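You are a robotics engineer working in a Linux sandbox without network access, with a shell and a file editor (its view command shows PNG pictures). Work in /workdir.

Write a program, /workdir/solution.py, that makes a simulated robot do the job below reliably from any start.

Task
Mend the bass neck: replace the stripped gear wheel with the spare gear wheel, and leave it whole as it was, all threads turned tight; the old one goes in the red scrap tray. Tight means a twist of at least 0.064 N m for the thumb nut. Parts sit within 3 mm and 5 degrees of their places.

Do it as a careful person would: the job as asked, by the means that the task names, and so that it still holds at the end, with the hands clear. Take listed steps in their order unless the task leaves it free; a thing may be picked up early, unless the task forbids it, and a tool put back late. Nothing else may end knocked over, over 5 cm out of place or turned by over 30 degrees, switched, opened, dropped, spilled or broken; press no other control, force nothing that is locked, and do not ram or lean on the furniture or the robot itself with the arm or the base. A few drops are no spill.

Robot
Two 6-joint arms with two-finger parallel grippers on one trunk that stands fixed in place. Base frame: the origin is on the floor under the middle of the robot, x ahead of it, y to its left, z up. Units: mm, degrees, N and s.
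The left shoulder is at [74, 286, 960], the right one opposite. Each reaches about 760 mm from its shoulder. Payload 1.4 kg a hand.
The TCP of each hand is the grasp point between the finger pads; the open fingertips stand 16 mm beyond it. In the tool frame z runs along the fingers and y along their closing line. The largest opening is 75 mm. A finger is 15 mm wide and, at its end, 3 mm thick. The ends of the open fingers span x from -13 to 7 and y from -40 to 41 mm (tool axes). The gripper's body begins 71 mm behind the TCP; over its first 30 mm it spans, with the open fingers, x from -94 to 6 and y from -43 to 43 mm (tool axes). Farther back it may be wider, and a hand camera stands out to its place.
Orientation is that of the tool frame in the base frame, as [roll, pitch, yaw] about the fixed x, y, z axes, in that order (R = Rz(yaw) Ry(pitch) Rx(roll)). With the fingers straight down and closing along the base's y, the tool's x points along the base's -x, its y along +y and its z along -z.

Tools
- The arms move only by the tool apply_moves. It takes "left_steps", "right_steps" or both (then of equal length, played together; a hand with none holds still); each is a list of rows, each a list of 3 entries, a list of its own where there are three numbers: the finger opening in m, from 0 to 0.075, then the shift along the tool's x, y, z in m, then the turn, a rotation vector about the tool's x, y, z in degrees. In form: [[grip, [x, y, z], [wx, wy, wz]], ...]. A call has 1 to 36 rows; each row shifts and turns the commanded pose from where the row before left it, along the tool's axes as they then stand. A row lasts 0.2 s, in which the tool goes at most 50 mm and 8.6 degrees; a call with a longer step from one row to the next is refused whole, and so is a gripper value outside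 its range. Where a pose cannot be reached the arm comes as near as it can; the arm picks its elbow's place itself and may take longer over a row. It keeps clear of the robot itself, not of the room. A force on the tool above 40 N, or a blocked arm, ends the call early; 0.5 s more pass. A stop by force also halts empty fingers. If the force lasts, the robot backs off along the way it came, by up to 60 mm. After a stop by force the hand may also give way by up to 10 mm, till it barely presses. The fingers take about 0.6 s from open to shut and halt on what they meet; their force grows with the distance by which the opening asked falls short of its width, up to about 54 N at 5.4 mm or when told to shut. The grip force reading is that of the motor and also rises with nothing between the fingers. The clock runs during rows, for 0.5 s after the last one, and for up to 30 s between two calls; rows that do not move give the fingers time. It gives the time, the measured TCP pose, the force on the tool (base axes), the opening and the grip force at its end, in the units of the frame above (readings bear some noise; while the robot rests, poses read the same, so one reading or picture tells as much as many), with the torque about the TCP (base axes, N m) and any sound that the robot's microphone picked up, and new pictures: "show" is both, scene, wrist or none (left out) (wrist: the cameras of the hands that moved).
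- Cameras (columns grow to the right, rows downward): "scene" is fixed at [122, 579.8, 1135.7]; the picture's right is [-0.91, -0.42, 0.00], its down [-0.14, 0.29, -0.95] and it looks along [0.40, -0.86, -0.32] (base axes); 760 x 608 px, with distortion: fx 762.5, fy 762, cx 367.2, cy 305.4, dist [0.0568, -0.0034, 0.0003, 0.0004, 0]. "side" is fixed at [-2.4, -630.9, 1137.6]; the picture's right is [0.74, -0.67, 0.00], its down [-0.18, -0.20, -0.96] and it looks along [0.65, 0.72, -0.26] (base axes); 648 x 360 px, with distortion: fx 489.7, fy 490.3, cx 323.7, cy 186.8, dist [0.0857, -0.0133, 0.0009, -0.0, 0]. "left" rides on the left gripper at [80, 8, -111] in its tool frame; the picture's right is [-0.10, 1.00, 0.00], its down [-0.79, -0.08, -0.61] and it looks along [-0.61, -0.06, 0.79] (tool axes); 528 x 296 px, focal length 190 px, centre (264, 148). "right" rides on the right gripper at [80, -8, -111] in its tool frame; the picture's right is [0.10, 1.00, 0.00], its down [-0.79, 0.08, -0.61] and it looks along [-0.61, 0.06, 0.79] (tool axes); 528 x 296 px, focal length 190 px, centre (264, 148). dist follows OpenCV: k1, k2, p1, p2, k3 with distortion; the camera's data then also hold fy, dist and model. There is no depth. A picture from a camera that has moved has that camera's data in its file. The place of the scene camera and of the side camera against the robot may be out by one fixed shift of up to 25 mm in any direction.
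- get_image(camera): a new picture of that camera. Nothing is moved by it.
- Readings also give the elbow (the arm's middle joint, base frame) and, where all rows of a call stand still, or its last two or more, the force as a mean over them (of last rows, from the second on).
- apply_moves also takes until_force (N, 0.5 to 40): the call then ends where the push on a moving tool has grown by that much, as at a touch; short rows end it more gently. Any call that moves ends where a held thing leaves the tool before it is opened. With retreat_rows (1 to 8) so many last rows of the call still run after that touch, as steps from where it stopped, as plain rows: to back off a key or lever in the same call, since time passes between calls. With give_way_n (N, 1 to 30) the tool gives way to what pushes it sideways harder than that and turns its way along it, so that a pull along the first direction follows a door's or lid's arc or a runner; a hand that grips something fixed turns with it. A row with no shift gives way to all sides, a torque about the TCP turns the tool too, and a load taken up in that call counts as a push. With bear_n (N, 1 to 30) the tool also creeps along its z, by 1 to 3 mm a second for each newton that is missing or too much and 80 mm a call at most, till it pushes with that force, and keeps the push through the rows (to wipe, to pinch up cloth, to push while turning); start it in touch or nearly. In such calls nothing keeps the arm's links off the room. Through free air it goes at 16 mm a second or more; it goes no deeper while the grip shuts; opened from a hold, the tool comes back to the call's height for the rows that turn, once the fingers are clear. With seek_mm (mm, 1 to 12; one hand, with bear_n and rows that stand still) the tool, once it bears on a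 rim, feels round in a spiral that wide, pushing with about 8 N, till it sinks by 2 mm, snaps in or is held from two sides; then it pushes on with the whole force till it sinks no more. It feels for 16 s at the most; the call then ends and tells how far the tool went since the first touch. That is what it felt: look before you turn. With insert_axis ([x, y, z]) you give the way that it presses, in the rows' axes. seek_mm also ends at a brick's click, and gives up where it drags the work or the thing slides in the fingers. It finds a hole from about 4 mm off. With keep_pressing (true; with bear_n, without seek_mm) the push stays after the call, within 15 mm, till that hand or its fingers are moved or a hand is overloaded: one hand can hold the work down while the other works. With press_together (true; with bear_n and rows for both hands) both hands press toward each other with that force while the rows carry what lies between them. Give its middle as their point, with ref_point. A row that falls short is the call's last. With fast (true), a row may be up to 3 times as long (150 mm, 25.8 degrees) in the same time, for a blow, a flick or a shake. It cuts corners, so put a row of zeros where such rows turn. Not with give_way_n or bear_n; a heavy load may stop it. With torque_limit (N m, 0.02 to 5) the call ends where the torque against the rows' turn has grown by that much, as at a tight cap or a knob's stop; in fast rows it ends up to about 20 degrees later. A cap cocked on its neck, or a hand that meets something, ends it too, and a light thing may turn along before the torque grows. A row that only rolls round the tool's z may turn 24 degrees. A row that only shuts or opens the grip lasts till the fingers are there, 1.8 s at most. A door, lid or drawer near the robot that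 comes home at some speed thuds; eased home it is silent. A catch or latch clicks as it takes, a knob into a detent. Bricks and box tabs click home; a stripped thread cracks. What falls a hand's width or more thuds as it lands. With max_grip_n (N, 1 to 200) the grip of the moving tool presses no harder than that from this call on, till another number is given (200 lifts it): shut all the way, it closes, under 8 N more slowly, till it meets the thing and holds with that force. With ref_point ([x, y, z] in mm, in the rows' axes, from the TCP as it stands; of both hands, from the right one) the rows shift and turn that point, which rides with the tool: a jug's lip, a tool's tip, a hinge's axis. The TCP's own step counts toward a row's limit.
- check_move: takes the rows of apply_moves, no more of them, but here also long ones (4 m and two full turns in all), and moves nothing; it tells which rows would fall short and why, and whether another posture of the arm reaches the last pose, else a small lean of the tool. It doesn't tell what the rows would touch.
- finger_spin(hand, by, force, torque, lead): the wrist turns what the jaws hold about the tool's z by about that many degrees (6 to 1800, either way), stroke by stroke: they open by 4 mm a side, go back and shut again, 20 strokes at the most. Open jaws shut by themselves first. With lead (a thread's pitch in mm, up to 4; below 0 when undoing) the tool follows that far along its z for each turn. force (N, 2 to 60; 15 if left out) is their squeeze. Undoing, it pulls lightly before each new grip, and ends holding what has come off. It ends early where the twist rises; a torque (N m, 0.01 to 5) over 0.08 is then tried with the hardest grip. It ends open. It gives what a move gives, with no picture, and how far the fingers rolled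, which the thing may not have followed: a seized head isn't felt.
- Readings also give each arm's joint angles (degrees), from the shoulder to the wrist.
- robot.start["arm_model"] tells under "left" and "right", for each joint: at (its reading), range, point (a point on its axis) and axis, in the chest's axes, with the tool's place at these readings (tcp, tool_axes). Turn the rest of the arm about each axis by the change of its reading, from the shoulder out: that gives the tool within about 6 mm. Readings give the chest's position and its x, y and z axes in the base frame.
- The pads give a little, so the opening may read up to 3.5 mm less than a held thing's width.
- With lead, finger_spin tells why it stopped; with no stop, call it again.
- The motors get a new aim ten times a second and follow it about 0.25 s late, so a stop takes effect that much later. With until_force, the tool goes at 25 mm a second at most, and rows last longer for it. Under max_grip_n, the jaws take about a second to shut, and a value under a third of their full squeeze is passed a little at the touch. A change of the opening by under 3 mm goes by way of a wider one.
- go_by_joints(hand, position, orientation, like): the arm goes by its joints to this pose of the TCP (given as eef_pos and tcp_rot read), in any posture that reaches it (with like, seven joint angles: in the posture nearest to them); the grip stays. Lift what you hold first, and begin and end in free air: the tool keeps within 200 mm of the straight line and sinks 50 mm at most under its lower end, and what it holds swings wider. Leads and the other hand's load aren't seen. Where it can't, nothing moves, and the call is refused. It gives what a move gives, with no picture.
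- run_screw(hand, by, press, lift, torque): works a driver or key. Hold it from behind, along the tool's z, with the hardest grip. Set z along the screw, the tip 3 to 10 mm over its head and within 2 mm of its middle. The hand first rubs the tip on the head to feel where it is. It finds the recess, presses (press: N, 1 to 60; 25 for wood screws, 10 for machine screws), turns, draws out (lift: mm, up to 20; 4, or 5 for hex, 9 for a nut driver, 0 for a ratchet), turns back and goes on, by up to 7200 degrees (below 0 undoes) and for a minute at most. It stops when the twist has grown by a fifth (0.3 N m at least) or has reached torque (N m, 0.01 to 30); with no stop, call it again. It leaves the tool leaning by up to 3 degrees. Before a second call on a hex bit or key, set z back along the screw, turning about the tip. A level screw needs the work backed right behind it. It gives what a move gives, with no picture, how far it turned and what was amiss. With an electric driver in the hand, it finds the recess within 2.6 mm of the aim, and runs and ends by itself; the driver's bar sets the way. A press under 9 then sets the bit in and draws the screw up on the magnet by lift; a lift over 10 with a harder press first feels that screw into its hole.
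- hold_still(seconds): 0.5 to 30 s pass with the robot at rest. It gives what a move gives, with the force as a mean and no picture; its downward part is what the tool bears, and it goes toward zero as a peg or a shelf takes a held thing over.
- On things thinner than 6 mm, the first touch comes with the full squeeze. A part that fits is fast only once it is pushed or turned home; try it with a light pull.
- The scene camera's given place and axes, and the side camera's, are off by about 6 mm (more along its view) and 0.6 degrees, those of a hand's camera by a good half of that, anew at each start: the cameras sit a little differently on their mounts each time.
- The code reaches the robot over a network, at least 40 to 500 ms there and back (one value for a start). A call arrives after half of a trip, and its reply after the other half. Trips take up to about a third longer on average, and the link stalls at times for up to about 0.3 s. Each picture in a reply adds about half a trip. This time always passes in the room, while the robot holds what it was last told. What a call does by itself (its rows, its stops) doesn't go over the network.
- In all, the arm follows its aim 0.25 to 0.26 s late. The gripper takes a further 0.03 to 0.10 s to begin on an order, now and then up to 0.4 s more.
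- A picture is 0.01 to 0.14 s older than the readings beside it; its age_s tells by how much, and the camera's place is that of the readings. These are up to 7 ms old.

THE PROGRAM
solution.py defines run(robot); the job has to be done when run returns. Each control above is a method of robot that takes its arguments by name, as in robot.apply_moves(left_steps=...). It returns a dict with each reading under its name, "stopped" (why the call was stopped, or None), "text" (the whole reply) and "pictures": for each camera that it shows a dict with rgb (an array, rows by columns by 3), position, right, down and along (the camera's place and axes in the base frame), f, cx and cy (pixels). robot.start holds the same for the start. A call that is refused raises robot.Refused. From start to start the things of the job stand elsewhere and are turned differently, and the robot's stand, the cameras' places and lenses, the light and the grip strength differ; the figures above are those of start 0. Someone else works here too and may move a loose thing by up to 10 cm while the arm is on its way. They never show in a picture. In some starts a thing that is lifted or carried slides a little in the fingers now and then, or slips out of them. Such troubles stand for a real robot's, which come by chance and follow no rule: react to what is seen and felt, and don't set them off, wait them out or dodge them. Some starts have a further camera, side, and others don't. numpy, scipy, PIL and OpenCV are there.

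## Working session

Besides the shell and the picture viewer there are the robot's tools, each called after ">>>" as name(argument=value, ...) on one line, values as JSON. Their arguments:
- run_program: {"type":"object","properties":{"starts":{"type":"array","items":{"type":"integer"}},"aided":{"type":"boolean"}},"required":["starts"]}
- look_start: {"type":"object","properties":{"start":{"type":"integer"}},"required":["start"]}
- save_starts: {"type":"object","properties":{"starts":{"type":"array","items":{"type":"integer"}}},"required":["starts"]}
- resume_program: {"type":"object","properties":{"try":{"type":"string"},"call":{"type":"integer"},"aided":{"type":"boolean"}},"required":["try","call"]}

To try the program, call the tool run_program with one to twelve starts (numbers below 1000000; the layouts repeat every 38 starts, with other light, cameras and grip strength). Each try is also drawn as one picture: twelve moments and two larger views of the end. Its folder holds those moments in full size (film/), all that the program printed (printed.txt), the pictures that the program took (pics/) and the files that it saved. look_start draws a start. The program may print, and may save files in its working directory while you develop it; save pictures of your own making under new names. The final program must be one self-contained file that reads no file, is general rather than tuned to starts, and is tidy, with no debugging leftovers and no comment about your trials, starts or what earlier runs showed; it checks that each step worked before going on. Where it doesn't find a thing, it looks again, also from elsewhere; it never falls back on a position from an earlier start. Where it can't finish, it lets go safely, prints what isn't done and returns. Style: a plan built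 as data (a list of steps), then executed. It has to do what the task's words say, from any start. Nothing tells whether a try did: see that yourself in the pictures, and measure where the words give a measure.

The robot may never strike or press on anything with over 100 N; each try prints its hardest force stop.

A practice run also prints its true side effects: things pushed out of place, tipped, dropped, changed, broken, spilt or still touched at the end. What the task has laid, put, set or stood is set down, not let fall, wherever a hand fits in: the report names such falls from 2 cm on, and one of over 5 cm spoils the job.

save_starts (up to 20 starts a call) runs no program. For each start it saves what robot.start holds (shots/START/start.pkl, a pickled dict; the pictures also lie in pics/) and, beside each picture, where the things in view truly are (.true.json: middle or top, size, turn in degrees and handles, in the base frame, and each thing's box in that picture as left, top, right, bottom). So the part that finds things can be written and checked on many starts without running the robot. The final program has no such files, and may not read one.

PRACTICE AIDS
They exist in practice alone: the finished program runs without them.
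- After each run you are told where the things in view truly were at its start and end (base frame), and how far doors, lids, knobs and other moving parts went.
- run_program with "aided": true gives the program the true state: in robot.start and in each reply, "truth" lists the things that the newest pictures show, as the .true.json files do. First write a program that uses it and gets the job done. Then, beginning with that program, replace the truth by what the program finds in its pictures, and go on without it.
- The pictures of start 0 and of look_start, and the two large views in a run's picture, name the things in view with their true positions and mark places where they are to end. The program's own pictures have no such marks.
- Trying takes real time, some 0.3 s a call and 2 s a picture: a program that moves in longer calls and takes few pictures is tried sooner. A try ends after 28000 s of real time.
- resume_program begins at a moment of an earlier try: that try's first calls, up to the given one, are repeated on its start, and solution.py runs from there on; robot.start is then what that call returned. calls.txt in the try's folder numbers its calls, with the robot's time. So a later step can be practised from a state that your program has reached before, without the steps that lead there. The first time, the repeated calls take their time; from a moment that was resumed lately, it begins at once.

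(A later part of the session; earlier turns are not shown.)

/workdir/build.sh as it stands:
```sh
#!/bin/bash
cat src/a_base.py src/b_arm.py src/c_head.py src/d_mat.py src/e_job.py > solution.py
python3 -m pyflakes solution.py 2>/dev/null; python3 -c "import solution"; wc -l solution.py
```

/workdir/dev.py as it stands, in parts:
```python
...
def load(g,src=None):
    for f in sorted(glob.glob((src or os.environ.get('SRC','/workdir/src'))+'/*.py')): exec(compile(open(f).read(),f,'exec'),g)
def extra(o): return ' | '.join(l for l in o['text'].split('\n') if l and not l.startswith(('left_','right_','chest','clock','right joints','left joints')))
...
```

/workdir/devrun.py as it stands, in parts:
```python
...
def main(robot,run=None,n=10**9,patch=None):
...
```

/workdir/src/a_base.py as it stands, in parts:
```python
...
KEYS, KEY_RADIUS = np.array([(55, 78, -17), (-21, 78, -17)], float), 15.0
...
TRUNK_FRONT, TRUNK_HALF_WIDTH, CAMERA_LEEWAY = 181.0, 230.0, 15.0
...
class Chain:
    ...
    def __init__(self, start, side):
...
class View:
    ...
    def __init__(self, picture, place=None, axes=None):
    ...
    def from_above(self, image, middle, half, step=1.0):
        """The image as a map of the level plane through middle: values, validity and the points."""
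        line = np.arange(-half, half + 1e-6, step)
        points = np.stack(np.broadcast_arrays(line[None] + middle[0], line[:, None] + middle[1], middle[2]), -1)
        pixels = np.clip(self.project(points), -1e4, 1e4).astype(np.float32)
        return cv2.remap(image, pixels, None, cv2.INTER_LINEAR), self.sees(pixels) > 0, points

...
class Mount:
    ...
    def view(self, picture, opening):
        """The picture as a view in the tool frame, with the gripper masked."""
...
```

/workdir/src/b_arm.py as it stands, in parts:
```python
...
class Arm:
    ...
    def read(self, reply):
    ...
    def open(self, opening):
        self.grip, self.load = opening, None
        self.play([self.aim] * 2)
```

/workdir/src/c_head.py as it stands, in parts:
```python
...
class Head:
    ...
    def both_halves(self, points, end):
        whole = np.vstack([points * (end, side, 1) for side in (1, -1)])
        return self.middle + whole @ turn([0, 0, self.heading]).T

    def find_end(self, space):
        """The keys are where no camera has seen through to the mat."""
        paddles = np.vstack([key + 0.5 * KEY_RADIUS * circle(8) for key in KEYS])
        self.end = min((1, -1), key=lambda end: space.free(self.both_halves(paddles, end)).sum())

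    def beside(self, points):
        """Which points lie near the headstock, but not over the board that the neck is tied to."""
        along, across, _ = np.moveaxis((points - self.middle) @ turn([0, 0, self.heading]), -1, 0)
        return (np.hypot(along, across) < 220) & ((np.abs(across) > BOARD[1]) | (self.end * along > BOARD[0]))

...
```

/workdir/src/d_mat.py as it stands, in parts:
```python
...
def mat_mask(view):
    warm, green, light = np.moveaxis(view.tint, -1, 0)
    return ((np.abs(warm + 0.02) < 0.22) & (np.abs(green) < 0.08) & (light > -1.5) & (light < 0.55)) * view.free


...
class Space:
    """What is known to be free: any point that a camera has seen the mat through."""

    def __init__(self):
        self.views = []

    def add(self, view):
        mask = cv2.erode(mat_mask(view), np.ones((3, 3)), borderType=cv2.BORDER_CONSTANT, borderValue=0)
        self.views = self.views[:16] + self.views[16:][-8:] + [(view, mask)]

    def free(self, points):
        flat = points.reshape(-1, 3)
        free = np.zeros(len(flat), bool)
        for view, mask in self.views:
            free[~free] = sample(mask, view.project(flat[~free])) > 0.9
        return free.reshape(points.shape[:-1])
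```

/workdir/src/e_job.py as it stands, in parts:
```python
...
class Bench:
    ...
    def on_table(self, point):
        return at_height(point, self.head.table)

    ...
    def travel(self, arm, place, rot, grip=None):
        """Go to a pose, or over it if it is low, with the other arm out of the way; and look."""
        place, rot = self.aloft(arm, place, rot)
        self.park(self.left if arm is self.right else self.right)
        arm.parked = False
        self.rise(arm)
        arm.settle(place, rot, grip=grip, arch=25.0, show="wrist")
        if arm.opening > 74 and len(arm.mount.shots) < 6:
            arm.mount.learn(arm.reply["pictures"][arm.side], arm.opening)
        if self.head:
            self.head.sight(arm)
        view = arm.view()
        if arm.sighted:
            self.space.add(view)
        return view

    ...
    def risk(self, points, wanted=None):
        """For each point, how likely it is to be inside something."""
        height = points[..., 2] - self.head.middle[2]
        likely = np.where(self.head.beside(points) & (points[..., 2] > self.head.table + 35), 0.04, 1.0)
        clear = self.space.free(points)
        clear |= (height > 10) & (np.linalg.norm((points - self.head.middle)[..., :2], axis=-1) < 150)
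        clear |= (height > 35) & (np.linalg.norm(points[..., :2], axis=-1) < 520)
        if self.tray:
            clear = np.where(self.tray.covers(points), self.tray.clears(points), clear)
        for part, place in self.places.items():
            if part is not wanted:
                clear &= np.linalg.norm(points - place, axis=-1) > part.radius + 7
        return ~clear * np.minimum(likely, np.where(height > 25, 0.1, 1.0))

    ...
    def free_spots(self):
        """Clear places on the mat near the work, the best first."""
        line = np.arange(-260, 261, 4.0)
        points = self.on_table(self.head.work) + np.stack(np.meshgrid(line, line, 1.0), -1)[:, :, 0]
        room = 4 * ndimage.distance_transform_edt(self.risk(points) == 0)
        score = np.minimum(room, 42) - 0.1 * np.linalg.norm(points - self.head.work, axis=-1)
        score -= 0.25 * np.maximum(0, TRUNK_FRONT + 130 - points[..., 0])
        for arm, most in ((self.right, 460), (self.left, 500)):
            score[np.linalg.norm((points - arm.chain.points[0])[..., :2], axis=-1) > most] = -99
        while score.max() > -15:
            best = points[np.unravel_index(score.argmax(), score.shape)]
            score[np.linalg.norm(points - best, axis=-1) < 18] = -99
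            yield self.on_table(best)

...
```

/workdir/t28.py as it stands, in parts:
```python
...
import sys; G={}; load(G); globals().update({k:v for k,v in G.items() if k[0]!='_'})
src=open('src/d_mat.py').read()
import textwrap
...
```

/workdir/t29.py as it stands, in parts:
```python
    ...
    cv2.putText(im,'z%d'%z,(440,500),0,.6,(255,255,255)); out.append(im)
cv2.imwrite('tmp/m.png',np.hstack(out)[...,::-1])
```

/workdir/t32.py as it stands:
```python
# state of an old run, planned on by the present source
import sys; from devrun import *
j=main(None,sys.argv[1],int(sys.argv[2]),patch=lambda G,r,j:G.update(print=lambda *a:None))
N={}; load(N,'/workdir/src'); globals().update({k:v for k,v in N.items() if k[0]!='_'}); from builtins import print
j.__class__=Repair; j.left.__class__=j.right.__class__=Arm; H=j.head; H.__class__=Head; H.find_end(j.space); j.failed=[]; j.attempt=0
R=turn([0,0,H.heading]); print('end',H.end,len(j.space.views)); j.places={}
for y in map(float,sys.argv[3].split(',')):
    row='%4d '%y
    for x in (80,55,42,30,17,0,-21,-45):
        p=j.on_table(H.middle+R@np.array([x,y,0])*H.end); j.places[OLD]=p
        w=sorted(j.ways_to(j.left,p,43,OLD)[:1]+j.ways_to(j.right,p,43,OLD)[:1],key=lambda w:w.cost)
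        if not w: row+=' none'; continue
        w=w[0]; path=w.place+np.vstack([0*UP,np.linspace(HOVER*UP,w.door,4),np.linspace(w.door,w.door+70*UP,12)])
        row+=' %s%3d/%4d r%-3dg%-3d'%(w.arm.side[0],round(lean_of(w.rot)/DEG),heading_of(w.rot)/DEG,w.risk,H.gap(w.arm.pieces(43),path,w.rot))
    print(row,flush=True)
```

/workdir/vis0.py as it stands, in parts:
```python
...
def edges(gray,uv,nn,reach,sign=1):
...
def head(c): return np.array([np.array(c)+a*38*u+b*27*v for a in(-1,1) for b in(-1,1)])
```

```bash
cd /workdir && python3 - <<'E'
def sub(f,a,b,n=1):
    s=open(f).read(); assert s.count(a)==n,(f,a,s.count(a)); open(f,'w').write(s.replace(a,b))
A,B,C,D,J='src/a_base.py','src/b_arm.py','src/c_head.py','src/d_mat.py','src/e_job.py'
sub(D,'''    def __init__(self):
        self.views = []

    def add(self, view):
        mask = cv2.erode(mat_mask(view), np.ones((3, 3)), borderType=cv2.BORDER_CONSTANT, borderValue=0)
        self.views = self.views[:16] + self.views[16:][-8:] + [(view, mask)]
''','''    def __init__(self):
        self.views = []
        self.ground = False                             # a map of where the mat has been seen
        self.edges = np.array([[0.0, 0.0, -1.0]])       # the lines that bound it

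    def add(self, view, middle):
        mask = cv2.erode(mat_mask(view), np.ones((3, 3)), borderType=cv2.BORDER_CONSTANT, borderValue=0)
        self.views = self.views[:16] + self.views[16:][-8:] + [(view, mask)]
        mat, valid, points = view.from_above(mask, middle, 360, 6.0)
        self.ground = self.ground | (valid & (mat > 0.9))
        patches, _ = ndimage.label(ndimage.binary_opening(self.ground, np.ones((5, 5))))
        large = (patches > 0) & (np.bincount(patches.ravel())[patches] > 500)
        if large.any():
            self.edges = ConvexHull(points[large][:, :2]).equations

    def off_mat(self, points):
        return (points[..., :2] @ self.edges[:, :2].T + self.edges[:, 2]).max(-1) > 0
''')
sub(J,"self.space.add(view)","self.space.add(view, self.on_table(self.head.middle))")
sub(J,'''        likely = np.where(self.head.beside(points) & (points[..., 2] > self.head.table + 35), 0.04, 1.0)
''','''        airy = self.head.beside(points) & ((points[..., 2] > self.head.table + 35) | self.space.off_mat(points))
''')
sub(J,"return ~clear * np.minimum(likely, np.where(height > 25, 0.1, 1.0))","return ~clear * np.select([airy, height > 25], [0.04, 0.1], 1.0)")
sub(J,'''        score = np.minimum(room, 42) - 0.1 * np.linalg.norm(points - self.head.work, axis=-1)
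        score -= 0.25 * np.maximum(0, TRUNK_FRONT + 130 - points[..., 0])
''','''        keys = self.head.both_halves(KEYS, self.head.end)
        to_keys = np.linalg.norm((points[..., None, :] - keys)[..., :2], axis=-1).min(-1)
        score = np.minimum(room, 36) - 0.06 * np.linalg.norm(points - self.head.work, axis=-1)
        score -= 0.2 * (np.maximum(0, 110 - to_keys) + np.maximum(0, TRUNK_FRONT + 125 - points[..., 0]))
''')
s=open('t32.py').read().replace("H.find_end(j.space);","old=j.space; j.space=Space(); [j.space.add(v,j.on_table(H.middle)) for v,_ in old.views]; H.find_end(j.space);")
open('t32.py','w').write(s)
E
export SRC=/workdir/old/src_v4 OMP_NUM_THREADS=1; time (python3 t32.py 028_start140 22 110,95 & python3 t32.py 028_start140 22 82,70 > tmp/o.txt; wait; cat tmp/o.txt)
```

```text
end of log 23
end -1 10
 110  r-30/ 105 r4  g8   l  0/-110 r13 g9   l  0/-149 r9  g7   l  0/-149 r23 g4   l-25/-159 r63 g10  r-30/ -77 r47 g4   r-30/ -50 r26 g7   r 10/ -84 r8  g8  
  95  r  0/ 145 r12 g6   l-15/-138 r34 g5   l-25/-148 r50 g11  l-30/-157 r59 g8   l-30/-157 r65 g4   l-30/-157 r60 g4   r-30/ -60 r22 g8   r  0/ -83 r5  g9  
end of log 23
end -1 10
  82  l 55/ -37 r24 g3   l-30/-156 r48 g7   l-30/-146 r51 g5   l-30/-156 r93 g0   l-30/-156 r118g-4  l-30/-156 r114g-4  r-30/ -79 r28 g6   r-15/ -82 r17 g10 
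  70  r-30/ 135 r25 g5   l-30/-155 r107g-2  l-30/-145 r120g-4  l-30/-155 r159g-9  l-30/-155 r181g-13 l-30/-154 r152g-9  r-30/ -78 r88 g-1  r-25/ -81 r33 g9  
real	0m52.117s
user	1m40.744s
sys	0m1.132s
```

```bash
cd /workdir && cat > t33.py <<'E'
import sys; from devrun import *
j=main(None,sys.argv[1],int(sys.argv[2]),patch=lambda G,r,j:G.update(print=lambda *a:None))
N={}; load(N,'/workdir/src'); globals().update({k:v for k,v in N.items() if k[0]!='_'}); from builtins import print
j.__class__=Repair; j.left.__class__=j.right.__class__=Arm; H=j.head; H.__class__=Head; old=j.space; j.space=Space(); [j.space.add(v,j.on_table(H.middle)) for v,_ in old.views]; H.find_end(j.space); j.failed=[]; j.attempt=0
line=np.arange(-360,361,2.); out=[]
P=j.on_table(H.middle)+np.stack(np.broadcast_arrays(-line[:,None],-line[None],0),-1)
for z in (0,20):
    r=j.risk(P+z*UP); im=np.stack([255*(r>0.5),255*(r>0)*(r<.5),255*j.space.off_mat(P)],-1).astype(np.uint8); out.append(im)
for k,s in enumerate(itertools.islice(j.free_spots(),8)):
    print(s-H.middle+[450,-69,0]); d=(H.middle-s+360)/2; cv2.putText(out[0],str(k),(int(d[1])-4,int(d[0])+4),0,.4,(255,255,255))
cv2.imwrite('tmp/m.png',np.hstack(out)[...,::-1])
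E
rm -f tmp/m.png; SRC=/workdir/old/src_v4 python3 t33.py 028_start140 26
```

```text
end of log 27
[347.91 25.96 -82.00]
[331.91 37.96 -82.00]
[327.91 57.96 -82.00]
[307.91 57.96 -82.00]
[299.91 77.96 -82.00]
[335.91 9.96 -82.00]
[287.91 57.96 -82.00]
[303.91 -46.04 -82.00]
```

```bash
cd /workdir; ls; wc -l src/*.py; cat t33.py
```

```text
__pycache__
build.sh
dev.py
devrun.py
exp1.py
exp2.py
exp3.py
exp4.py
exp5.py
exp6.py
exp7.py
exp8.py
exp9.py
fing.pkl
fing.py
fing2.py
fit4.pkl
good_v1.py
good_v2.py
jj.py
kin.py
lib0.py
m.png
mont.py
old
pics
runs
shots
solution.py
src
start0
stub.py
survey.py
t1.py
t10.py
t11.py
t12.py
t13.py
t14.py
t15.py
t16.py
t17.py
t18.py
t19.py
t2.py
t20.py
t21.py
t22.py
t23.py
t24.py
t25.py
t26.py
t27.py
t28.py
t29.py
t3.py
t30.py
t31.py
t32.py
t33.py
t4.py
t5.py
t6.py
t7.py
t8.py
t9.py
tmp
tr.sh
vis0.py
  332 src/a_base.py
  255 src/b_arm.py
  172 src/c_head.py
  188 src/d_mat.py
  695 src/e_job.py
 1642 total
import sys; from devrun import *
j=main(None,sys.argv[1],int(sys.argv[2]),patch=lambda G,r,j:G.update(print=lambda *a:None))
N={}; load(N,'/workdir/src'); globals().update({k:v for k,v in N.items() if k[0]!='_'}); from builtins import print
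j.__class__=Repair; j.left.__class__=j.right.__class__=Arm; H=j.head; H.__class__=Head; old=j.space; j.space=Space(); [j.space.add(v,j.on_table(H.middle)) for v,_ in old.views]; H.find_end(j.space); j.failed=[]; j.attempt=0
line=np.arange(-360,361,2.); out=[]
P=j.on_table(H.middle)+np.stack(np.broadcast_arrays(-line[:,None],-line[None],0),-1)
for z in (0,20):
    r=j.risk(P+z*UP); im=np.stack([255*(r>0.5),255*(r>0)*(r<.5),255*j.space.off_mat(P)],-1).astype(np.uint8); out.append(im)
for k,s in enumerate(itertools.islice(j.free_spots(),8)):
    print(s-H.middle+[450,-69,0]); d=(H.middle-s+360)/2; cv2.putText(out[0],str(k),(int(d[1])-4,int(d[0])+4),0,.4,(255,255,255))
cv2.imwrite('tmp/m.png',np.hstack(out)[...,::-1])
```

```bash
cd /workdir; cat src/a_base.py src/b_arm.py
```

```text
"""Replace the stripped gear wheel of a bass tuner, guided by the hand cameras.

Lengths are in mm and angles in radians, unless a name says otherwise.
"""
import itertools
from collections import namedtuple
from contextlib import suppress

import cv2
import numpy as np
from scipy import ndimage
from scipy.optimize import least_squares, minimize
from scipy.spatial import ConvexHull
from scipy.spatial.transform import Rotation

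UP = np.array([0.0, 0.0, 1.0])
DEG = np.pi / 180

# The parts of a tuner. seat: the height of a part's underside below the top of the stack;
# tint: how much warmer, greener and lighter than the blue mat it looks.
Part = namedtuple("Part", "name radius height seat tint")
NUT = Part("thumb nut", 9.0, 8.0, 8.0, (0.28, -0.05, -1.2))
WASHER = Part("washer", 8.0, 5.0, 13.0, (0.33, 0.02, 0.8))
OLD = Part("stripped gear wheel", 12.5, 8.0, 21.0, (1.1, 0.05, -0.65))
SPARE = Part("spare gear wheel", 12.5, 8.0, 21.0, (1.45, 0.3, 0.2))
TUNER_GRID = (76.0, 54.0)       # along and across the neck
STACK_OVER_TABLE = 82.0

# Half of the headstock, from the middle of the stacks' tops, with x towards its end.
HEAD_RIM = np.array([(98, 0, -26), (82, 45, -26), (10, 46, -26), (-57, 47, -26), (-90, 17, -26)], float)
BOARD = (102.0, 53.0)
KEYS, KEY_RADIUS = np.array([(55, 78, -17), (-21, 78, -17)], float), 15.0

# The right gripper in its tool frame (the left one is its mirror image).
TIP = 16.0
FINGER = np.array([(-44.0, 2.05, -26.55), (-17.85, 0.2, 1.75), (-4.8, 0.1, 15.7), (5.15, 0.2, 15.95),
                   (5.85, 2.6, 16.35), (5.95, 7.5, -11.1), (6.3, 24.05, -51.4)])
FINGER_HULL = np.array([(6, 3, 16), (-5, 3, 16), (6, 8, -11), (-20, 3, 0), (6, 16, -31), (-44, 8, -26),
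                        (6, 25, -50), (-45, 25, -50), (-68, 8, -38), (-92, 8, -44)], float)
BODY_HULL = np.array([(6, 48, -71), (6, -48, -71), (-94, 48, -71), (-94, -48, -71), (45, -8, -116)], float)
CAMERA_HULL = np.array([(85, 3, -106), (85, -19, -106), (101, 3, -122), (101, -19, -122)], float)
CAMERA_PLACE = np.array([80.3, -8.0, -110.6])
CAMERA_AXES = Rotation.from_matrix([[0.0973, -0.7868, -0.6095], [0.9953, 0.0768, 0.0598],
                                    [-0.0003, -0.6124, 0.7906]]).as_matrix()

# The robot keeps its hands ahead of its trunk, over this half width; the cameras may come a little nearer.
TRUNK_FRONT, TRUNK_HALF_WIDTH, CAMERA_LEEWAY = 181.0, 230.0, 15.0


class Trouble(Exception):
    """A step that did not work out."""


class Lost(Trouble):
    """A part that can't be found."""


class OutOfReach(Trouble):
    """A pose that an arm can't take."""


class Stopped(Trouble):
    """A move that ended early."""


# ---------------------------------------------------------------- geometry

def turn(vector):
    return cv2.Rodrigues(np.asarray(vector, float))[0]


def turn_vector(matrix):
    return Rotation.from_matrix(matrix).as_rotvec()


def pointing(heading, lean=0.0):
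    """Tool axes for fingers that point down, leaning by lean towards where the camera faces."""
    return turn([0, 0, heading]) @ np.diag([-1.0, 1.0, -1.0]) @ turn([0, -lean, 0])


def heading_of(axes):
    return np.arctan2(-axes[0, 1], axes[1, 1])


def lean_of(axes):
    return np.arcsin(-axes[2, 0])


def length(vector):
    return float(np.linalg.norm(vector))


def unit(vectors):
    return vectors / np.maximum(np.linalg.norm(vectors, axis=-1, keepdims=True), 1e-9)


def at_height(point, z):
    return np.array([point[0], point[1], z], float)


def circle(count):
    angle = (np.arange(count) + 0.5) * 2 * np.pi / count
    return np.stack([np.cos(angle), np.sin(angle), 0 * angle], -1)


class Chain:
    """An arm's kinematics."""
    JOINTS = [0, 1, 3, 4, 5, 6]

    def __init__(self, start, side):
        model = start["arm_model"][side]
        chest = np.array(start["chest position"], float)
        axes = np.array(start["chest axes"], float).T
        self.home = np.radians(np.array(model["at"])[self.JOINTS])
        self.low, self.high = np.radians(np.array(model["range"])[self.JOINTS]).T
        self.points = np.array(model["point"])[self.JOINTS] @ axes.T + chest
        self.axes = unit(np.array(model["axis"])[self.JOINTS] @ axes.T)
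        self.tcp = axes @ model["tcp"] + chest
        self.tool = Rotation.from_matrix(axes @ np.array(model["tool_axes"]).T).as_matrix()

    def links(self, joints):
        rot, shift, axes, points = np.eye(3), np.zeros(3), [], []
        for axis, point, angle in zip(self.axes, self.points, joints - self.home):
            axes.append(rot @ axis)
            points.append(rot @ point + shift)
            rot = rot @ turn(axis * angle)
            shift = points[-1] - rot @ point
        return rot @ self.tcp + shift, rot @ self.tool, np.array(axes), np.array(points)

    def pose(self, joints):
        return self.links(joints)[:2]

    def solve(self, place, rot, joints):
        """Joint angles for a pose, near the given ones; None if out of reach. Limits aren't looked at."""
        for _ in range(40):
            tcp, tool, axes, points = self.links(joints)
            miss = np.r_[place - tcp, 200 * turn_vector(rot @ tool.T)]
            if length(miss) < 0.01:
                return joints
            slope = np.vstack([np.cross(axes, tcp - points).T, 200 * axes.T])
            step = np.linalg.solve(slope.T @ slope + 20 * np.eye(6), slope.T @ miss)
            joints = joints + step * min(1.0, 0.4 / np.abs(step).max())
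        return None


# ---------------------------------------------------------------- pictures

def sample(image, pixels):
    flat = pixels.reshape(-1, 2)
    values = ndimage.map_coordinates(image, [flat[:, 1], flat[:, 0]], order=1, mode="nearest")
    return values.reshape(pixels.shape[:-1])


def find_edges(image, pixels, normals, reach):
    """Along each normal, the offset and the strength of the best rising edge within reach."""
    along = np.arange(-reach - 1, reach + 1.01, 0.25)
    profile = sample(image, pixels[:, None] + along[None, :, None] * normals[:, None])
    rise = ndimage.gaussian_filter1d(profile[:, 4:] - profile[:, :-4], 1.5, axis=1)
    along = along[2:-2]
    peak = np.zeros(rise.shape, bool)
    peak[:, 1:-1] = (rise[:, 1:-1] >= rise[:, 2:]) & (rise[:, 1:-1] > rise[:, :-2])
    score = peak * np.sqrt(np.maximum(rise, 0)) * np.exp(-0.5 * (along / (0.9 * reach)) ** 2)
    best, row = np.clip(score.argmax(1), 1, len(along) - 2), np.arange(len(pixels))
    before, top, after = rise[row, best - 1], rise[row, best], rise[row, best + 1]
    fine = np.clip(0.5 * (before - after) / np.minimum(before - 2 * top + after, -1e-6), -1, 1)
    return along[best] + 0.25 * fine, top * peak[row, best]


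def fit_edges(measure, prior, reaches, start=None, noise=0.4, tolerance=0.55):
    """Fit parameters of prior covariance prior to edges.

    measure(x, reach) gives each edge's offset in pixels, its weight and the offset's slope by x.
    Returns the parameters, their covariance and which edges agree with them.
    """
    stiffness = np.linalg.inv(prior)
    x = np.zeros(len(prior)) if start is None else np.array(start, float)
    for reach in reaches:
        offset, trust, slope = measure(x, reach)
        step = np.zeros(len(x))
        for _ in range(6):
            miss = offset - slope @ step
            weight = trust / (1 + (miss / (0.25 * reach)) ** 2) ** 2 / noise ** 2
            normal = slope.T @ (slope * weight[:, None]) + stiffness
            step = np.linalg.solve(normal, slope.T @ (weight * offset) - stiffness @ x)
        x = x + step
    return x, np.linalg.inv(normal), (trust > 0.2) & (np.abs(miss) < tolerance)


class View:
    """A picture and the pose of the camera that took it."""

    def __init__(self, picture, place=None, axes=None):
        self.picture = picture
        self.rgb = picture["rgb"].astype(np.float32)
        self.grey = self.rgb.mean(2)
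        self.free = np.ones(self.grey.shape, np.float32)
        self.tint = None
        self.focal = np.array([picture["f"], picture.get("fy", picture["f"])])
        self.centre = np.array([picture["cx"], picture["cy"]]) - 0.5
        self.bend = picture["dist"][:2] if "dist" in picture else (0.0, 0.0)
        self.place = np.array(picture["position"], float) if place is None else place
        self.axes = np.array([picture[k] for k in ("right", "down", "along")]).T if axes is None else axes

    def posed(self, place, axes):
        view = object.__new__(View)
        view.__dict__.update(self.__dict__, place=place, axes=axes)
        return view

    def moved(self, x):
        return self.posed(self.place + x[:3], turn(x[3:6]) @ self.axes)

    def stretch(self, flat):
        square = np.minimum((flat ** 2).sum(-1, keepdims=True), 2.0)
        return 1 + self.bend[0] * square + self.bend[1] * square ** 2

    def project(self, points):
        local = (np.asarray(points) - self.place) @ self.axes
        flat = local[..., :2] / np.maximum(local[..., 2:], 1e-3)
        return self.centre + self.focal * flat * self.stretch(flat)

    def on_plane(self, pixels, z):
        bent = flat = (np.asarray(pixels, float) - self.centre) / self.focal
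        for _ in range(4):
            flat = bent / self.stretch(flat)
        rays = np.concatenate([flat, np.ones(flat.shape[:-1] + (1,))], -1) @ self.axes.T
        return self.place + rays * (z - self.place[2]) / np.minimum(rays[..., 2:], -1e-3)

    def sees(self, pixels):
        """1 where a pixel is in the picture and clear of the gripper."""
        size = np.array(self.grey.shape[::-1])
        inside = ((pixels > 2) & (pixels < size - 3)).all(-1)
        return inside * (sample(self.free, pixels) > 0.99)

    def from_above(self, image, middle, half, step=1.0):
        """The image as a map of the level plane through middle: values, validity and the points."""
        line = np.arange(-half, half + 1e-6, step)
        points = np.stack(np.broadcast_arrays(line[None] + middle[0], line[:, None] + middle[1], middle[2]), -1)
        pixels = np.clip(self.project(points), -1e4, 1e4).astype(np.float32)
        return cv2.remap(image, pixels, None, cv2.INTER_LINEAR), self.sees(pixels) > 0, points

    def normals(self, points, tangents, outward):
        """Pixels of outline points, and the outline's normals there."""
        pixels = self.project(points)
        along = self.project(points + 0.01 * tangents) - pixels
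        normals = unit(np.stack([along[:, 1], -along[:, 0]], -1))
        side = ((self.project(points + 0.01 * outward) - pixels) * normals).sum(1)
        return pixels, normals * np.where(side < 0, -1, 1)[:, None]

    def outline(self, top, radius, height, count=48, axes=np.eye(3)):
        """The outline of an upright cylinder: its points, their pixels and the normals."""
        outward = circle(count) @ axes.T
        points = top + radius * outward
        points -= np.outer(((self.place - points) * outward).sum(1) > 0, height * axes[:, 2])
        return (points,) + self.normals(points, np.cross(axes[:, 2], outward), outward)

    def shift_slope(self, points, normals):
        """How far edges move along their normals as the points shift."""
        pixels = self.project(points)
        return np.stack([((self.project(points + 0.01 * e) - pixels) * normals).sum(1) * 100
                         for e in np.eye(3)], -1)

    def pose_slope(self, points, normals):
        """How far edges move along their normals as the camera shifts and turns."""
        slope = self.shift_slope(points, normals)
        return -np.hstack([slope, np.cross(points - self.place, slope)])

    def hide(self, points, margin=3):
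        corners = np.clip(self.project(points), -3000, 3000)
        hull = cv2.convexHull(np.round(corners * 16).astype(np.int32))
        cv2.fillConvexPoly(self.free, hull, 0.0, cv2.LINE_8, 4)
        cv2.polylines(self.free, [hull], True, 0.0, margin, cv2.LINE_8, 4)


class Mount:
    """Where a hand's camera sits in the tool frame, found from the fingers' outline in its pictures."""
    SAMPLES = (8, 5, 4, 2, 8, 12)

    def __init__(self, side):
        self.mirror = np.array([1.0, 1.0 if side == "right" else -1.0, 1.0])
        self.place = CAMERA_PLACE * self.mirror
        self.axes = self.mirror[:, None] * CAMERA_AXES * [self.mirror[1], 1, 1]
        self.shots = []
        self.nominal = (self.place, self.axes)

    def finger_outline(self, view, opening):
        points, tangents, flip = [], [], []
        for side in (1, -1):
            corners = (FINGER + [0, opening / 2, 0]) * [1, side, 1]
            for a, b, count in zip(corners, corners[1:], self.SAMPLES):
                for share in (np.arange(count) + 1) / (count + 1):
                    points.append(a + share * (b - a))
                    tangents.append(side * (b - a))
        points = np.array(points)
        pixels = view.project(points)
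        along = view.project(points + 0.01 * np.array(tangents)) - pixels
        return points, pixels, unit(np.stack([along[:, 1], -along[:, 0]], -1))

    def learn(self, picture, opening):
        """Take in one more picture of the wide open, empty fingers."""
        self.shots.append((View(picture, *self.nominal), opening))
        shifts = np.array(list(itertools.product(np.arange(-11.0, 11.1), repeat=3)))
        score = 0
        for view, width in self.shots[-3:]:
            points, _, normals = self.finger_outline(view, width)
            light = ndimage.gaussian_filter(np.log(view.grey + 10), 0.8)
            pixels = view.project(points[None] - shifts[:, None])
            rise = sample(light, pixels + 1.5 * normals) - sample(light, pixels - 1.5 * normals)
            score = score + np.clip(rise, -0.2, 0.4).mean(1)

        def measure(x, reach):
            found = []
            for shot, gap in self.shots:
                shot = shot.moved(x)
                spots, seen, outward = self.finger_outline(shot, gap)
                offset, strength = find_edges(shot.grey, seen, outward, reach)
                found.append((offset, np.clip((strength - 5) / 15, 0, 1), shot.pose_slope(spots, outward)))
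            return [np.concatenate(column) for column in zip(*found)]

        prior = np.diag([3.0] * 3 + [0.3 * DEG] * 3) ** 2
        x, _, _ = fit_edges(measure, prior, (3, 2, 1.5, 1.5), np.r_[shifts[score.argmax()], 0, 0, 0], 0.25)
        fitted = self.shots[0][0].moved(x)
        self.place, self.axes = fitted.place, fitted.axes

    def view(self, picture, opening):
        """The picture as a view in the tool frame, with the gripper masked."""
        view = View(picture, self.place, self.axes)
        base = np.array([(6.3, 25.5, -68.0), (6.0, 0.0, -68.0), (-90.0, 2.0, -68.0), (-90.0, 25.5, -68.0)])
        for side in (1, -1):
            for piece in (FINGER[1:6], np.vstack([FINGER[[0, 1, 5, 6]], base])):
                view.hide((piece + [0, opening / 2, 0]) * [1, side, 1])
        view.hide(np.array(list(itertools.product((7.0, -90.0), (-48.0, 48.0), (-61.0, -115.0)))))
        return view


# ---------------------------------------------------------------- the arms

class Load:
    """A part in the fingers: the middle of its underside and its axes, in the tool frame."""

    def __init__(self, part, bottom, pose):
        place, rot = pose
        self.part, self.bottom, self.axes = part, rot.T @ (bottom - place), rot.T
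        self.bottom[1] = 0.0

    def rims(self, margin=0.0):
        rim = circle(12) * (self.part.radius + margin)
        return self.bottom + np.vstack([rim - margin * UP, rim + (self.part.height + margin) * UP]) @ self.axes.T


class Arm:
    """One arm: its motion, and its true pose as far as the readings and the pictures tell it.

    The true pose is that of the joint readings plus an error. The error (an offset and some play
    in each joint, and a shift of the whole) is estimated by a Kalman filter from sightings of the nuts.
    """
    PLAY = np.array([0.15, 0.15, 0.25, 0.25, 0.2, 0.2]) * DEG
    SHAKE = np.array([0.2, 0.5, -0.45, 0.3, 0.12, 0.25]) * DEG          # hardly moves the tool up or down
    TREMBLE = np.array([0.2, 0.5, 0.45, -0.3, 0.12, 0.25]) * DEG        # taps the tool up and down
    PACE = np.array([7.5, 4.5, 4.5, 4.5, 7.5, 7.5]) * DEG               # the most that the joints turn in a row

    def __init__(self, robot, side):
        self.robot, self.side = robot, side
        self.chain = Chain(robot.start, side)
        self.mount = Mount(side)
        self.error = np.zeros(15)
        self.doubt = np.diag(np.r_[np.array([3, 2, 3, 3, 3, 3]) * DEG, self.PLAY, [12.0] * 3]) ** 2
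        self.joints = self.chain.home
        self.read(robot.start)
        self.aim = self.joints
        self.grip = 75.0
        self.load = None
        self.way_out = None     # a pose to go by before rising, where something hangs over the fingertips
        self.parked = self.sighted = False
        self.mount.learn(robot.start["pictures"][side], self.opening)
        self.mat = mat_colour(robot.start["pictures"][side])

    def read(self, reply):
        self.reply = reply
        self.opening = reply[self.side + "_opening"]
        self.twist = reply[self.side + "_torque"][2]
        rough = np.radians(np.array(reply[self.side + "_joint angles"])[Chain.JOINTS])
        rot = Rotation.from_euler("xyz", reply[self.side + "_tcp_rot"], degrees=True).as_matrix()
        joints = self.chain.solve(np.array(reply[self.side + "_eef_pos"]), rot, rough)
        joints = rough if joints is None else joints
        moved, self.joints = np.abs(joints - self.joints), joints
        kept = np.exp(-0.2 - moved / (0.5 * DEG))
        fade = np.r_[np.ones(6), kept, np.ones(3)]
        self.error = self.error * fade
        drift = (0.04 * DEG) ** 2 * moved / DEG
        self.doubt = np.outer(fade, fade) * self.doubt + np.diag(np.r_[drift, self.PLAY ** 2 * (1 - kept ** 2), 0, 0, 0])

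    @property
    def slack(self):
        return self.error[:6] + self.error[6:12]

    def pose(self, joints=None):
        """The true pose of the tool."""
        place, rot = self.chain.pose((self.joints if joints is None else joints) + self.slack)
        return place + self.error[12:], rot

    def tips(self):
        """The true place of the point between the fingertips."""
        place, rot = self.pose()
        return place + TIP * rot[:, 2]

    def bearing(self, point):
        """The heading from the arm's base to a point."""
        out = point - self.chain.points[0]
        return np.arctan2(out[1], out[0])

    def holds(self, part):
        return -4.0 < self.opening - 2 * part.radius < 1.7 or (part is OLD and 20 < self.opening < 26)

    def hull(self, opening):
        """Points on the outside of the hand, in the tool frame."""
        fingers = np.vstack([(FINGER_HULL + [0, opening / 2, 0]) * [1, side, 1] for side in (1, -1)])
        return np.vstack([fingers, BODY_HULL, CAMERA_HULL]) * self.mount.mirror

    def pieces(self, opening):
        """The planes of two convex bodies that hold the hand: the gripper, and the camera on its bracket."""
        hull, count = self.hull(opening), len(CAMERA_HULL) + 1
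        bracket = np.vstack([hull[-count:], hull[-count:] * [0, 1, 1]])
        return [ConvexHull(points).equations for points in (hull[:-count], bracket)]

    def lowest(self):
        """The true height of the hand's lowest point."""
        place, rot = self.pose()
        return place[2] + (self.hull(self.opening) @ rot[2]).min()

    def joints_for(self, place, rot, near=None):
        """The joint readings at which the tool truly has this pose; None if there are none."""
        if near is None:
            near = np.array([self.bearing(place) * self.chain.axes[0, 2], 0.8, 1.2, 1.1, np.pi / 2, 0.0])
            twist = turn_vector(self.chain.pose(near)[1].T @ rot)[2]
            near[5] = twist * np.sign(self.chain.axes[5] @ self.chain.tool[:, 2])
        joints = self.chain.solve(place - self.error[12:], rot, near + self.slack)
        return None if joints is None else joints - self.slack

    def room(self, joints):
        """The least angle that is left to a joint's end, a straight elbow or (at a degree a mm) the trunk."""
        if joints is None:
            return -np.pi
        place, rot = self.chain.pose(joints)
        hand = place + self.hull(44) @ rot.T
        hand[-len(CAMERA_HULL):, 0] += CAMERA_LEEWAY
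        trunk = np.maximum(hand[:, 0] - TRUNK_FRONT, np.abs(hand[:, 1]) - TRUNK_HALF_WIDTH).min()
        # A hand that pitches down more than it reads has an elbow that is straighter than it reads.
        straight = 2 * np.arccos(min(0.985, 0.9865 - 0.393 * self.slack[1:4].sum()))
        return min((joints - self.chain.low).min(), (self.chain.high - joints).min(), joints[2] - straight, trunk * DEG)

    def room_at(self, place, rot):
        return self.room(self.joints_for(place, rot))

    # -- seeing

    def hand_view(self):
        """The hand camera's latest picture, as a view in the tool frame."""
        if self.side not in self.reply.get("pictures", {}):
            self.reply["pictures"] = self.robot.get_image(camera=self.side)["pictures"]
        view = self.mount.view(self.reply["pictures"][self.side], self.opening)
        view.tint = tints(view.rgb, self.mat)
        return view

    def view(self):
        """The hand camera's latest picture without the load, posed as the filter has it."""
        view, (place, rot) = self.hand_view(), self.pose()
        if self.load:
            view.hide(self.load.rims(1.5))
        return view.posed(place + rot @ view.place, rot @ view.axes)

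    def camera_doubt(self, view):
        """The slope of the camera's pose by the filter's state, and the pose's covariance."""
        _, _, axes, points = self.chain.links(self.joints + self.slack)
        by_joint = np.vstack([np.cross(axes, view.place - self.error[12:] - points).T, axes.T])
        slope = np.hstack([by_joint, by_joint, np.eye(6, 3)])
        return slope, slope @ self.doubt @ slope.T + np.diag([0.1] * 3 + [0.05 * DEG] * 3) ** 2

    def correct(self, view, change, left):
        """Take in that the camera's pose differs from the view's by change, with the covariance left."""
        slope, spread = self.camera_doubt(view)
        gain = self.doubt @ slope.T @ np.linalg.inv(spread)
        self.error = self.error + gain @ change
        self.doubt = self.doubt - gain @ (spread - left) @ gain.T
        self.sighted = True

    def mistrust(self):
        """Allow for a new shift and turn of the arm against the nuts."""
        self.doubt = self.doubt + np.diag([2 * DEG] + [0.0] * 11 + [15.0, 15.0, 1.0]) ** 2

    # -- moving

    def play(self, path, grips=None, **options):
        """Send the arm's aim through these joint readings, a row for each."""
        grips = [self.grip] * len(path) if grips is None else grips
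        show = options.pop("show", "none")
        for first in range(0, len(path), 36):
            rows, (place, rot) = [], self.chain.pose(self.aim)
            for joints, grip in zip(path[first:first + 36], grips[first:first + 36]):
                next_place, next_rot = self.chain.pose(joints)
                rows.append([float(grip) / 1000, (rot.T @ (next_place - place) / 1000).tolist(),
                             np.degrees(turn_vector(rot.T @ next_rot)).tolist()])
                place, rot, self.aim, self.grip = next_place, next_rot, joints, grip
            last = first + 36 >= len(path)
            try:
                reply = self.robot.apply_moves(**{self.side + "_steps": rows}, show=show if last else "none", **options)
            except self.robot.Refused as refusal:
                self.aim = self.joints
                raise Trouble(f"a move was refused: {refusal}")
            self.read(reply)
            if reply["stopped"] or "short by" in reply["text"] or "out of reach" in reply["text"]:
                self.aim = self.joints
                raise Stopped(f"the {self.side} arm stopped: {reply['stopped'] or 'out of reach'}")
        if self.load and not self.holds(self.load.part):
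            raise Trouble(f"the {self.load.part.name} has left the fingers")

    def line(self, place, rot, step, arch=0.0):
        """Joint readings from the aim straight to a true pose, with the middle of the way raised by arch."""
        origin, tool = self.pose(self.aim)
        goal, way = self.joints_for(place, rot), length(place - origin)
        if self.room(goal) < 0:
            raise OutOfReach(f"the {self.side} arm can't reach {np.round(place)}")
        count = int(np.ceil(max(1, way / step, (np.abs(goal - self.aim) / (0.8 * self.PACE)).max(),
                                length(turn_vector(tool.T @ rot)) / (6 * DEG))))
        path = []
        for share in np.arange(1, count + 1) / count:
            blend, point = self.aim + share * (goal - self.aim), origin + share * (place - origin)
            joints = self.joints_for(point, self.pose(blend)[1], blend)
            joints = joints if self.room(joints) > min(0.0, self.room(blend)) else blend
            rise = min(arch, 0.6 * way * min(share, 1 - share)) / max(350.0, length((point - self.chain.points[1])[:2]))
            rise = np.clip(self.chain.high[3] - joints[3] - DEG, 0, rise)
            path.append(joints + rise * np.array([0, -1, 0, 1, 0, 0]))
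        return self.in_small_steps(self.aim, path)

    def in_small_steps(self, joints, path):
        fine = []
        for goal in path:
            (a, rot_a), (b, rot_b) = self.chain.pose(joints), self.chain.pose(goal)
            count = 1 + int(max(length(b - a) / 40, length(turn_vector(rot_a.T @ rot_b)) / (7.5 * DEG),
                                (np.abs(goal - joints) / self.PACE).max()))
            fine += [joints + (goal - joints) * (k + 1) / count for k in range(count)]
            joints = goal
        return fine

    def shake(self, joints):
        """A dying wiggle about these readings, which frees the joints from their friction."""
        return [joints + self.SHAKE * size * (-1) ** k for k, size in enumerate(np.linspace(2, 0.2, 12))] + [joints]

    def tremble(self, place, rot, radius=0.0, size=1.0, **options):
        """Creep to a true pose and spiral round it, trembling so that friction doesn't hold the joints back."""
        path = self.line(place, rot, 1.5)
        for k in range(1, int(9 * radius)):
            offset = turn([0, 0, 2.6 * np.sqrt(k)])[:, 0] * np.sqrt(k * radius / 9)
            path.append(self.joints_for(place + offset, rot, path[-1]))
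        path += self.line(place, rot, 100.0)[-1:] * 4
        sizes = size * np.minimum(1, np.arange(len(path))[::-1] / 4) * (-1) ** np.arange(len(path))
        self.play(list(path + sizes[:, None] * self.TREMBLE), **options)

    def go(self, place, rot, grip=None, step=25.0, arch=0.0, shake=False, **options):
        """Go to a true pose in a straight line."""
        path = self.line(place, rot, step, arch)
        self.grip = self.grip if grip is None else grip
        self.play(path + (self.shake(path[-1]) if shake else path[-1:]), **options)

    def settle(self, place, rot, **options):
        """Go to a true pose in free air, and learn by how much the arm sags there."""
        self.go(place, rot, shake=True, **options)
        self.aim = self.joints

    def swing(self, place, headings, rise=0.0, round_point=(0.0, 0.0), **options):
        """Roll the upright tool from the first heading to the second, with a point of it (x, y) kept at place."""
        path, joints = [], self.aim
        count = int(abs(headings[1] - headings[0]) / (7 * DEG)) + 1
        for share in np.arange(1, count + 1) / count:
            rot = pointing(np.interp(share, (0, 1), headings))
            joints = self.joints_for(place + share * rise * UP - rot @ at_height(round_point, 0), rot, joints)
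            if joints is None:
                raise Trouble(f"the {self.side} hand can't turn over {np.round(place)}")
            path.append(joints)
        self.play(self.in_small_steps(self.aim, path) + path[-1:], **options)

    def close(self, force=200, **options):
        self.grip = 0.0
        self.play([self.aim] * 2, max_grip_n=force, **options)

    def open(self, opening):
        self.grip, self.load = opening, None
        self.play([self.aim] * 2)
```

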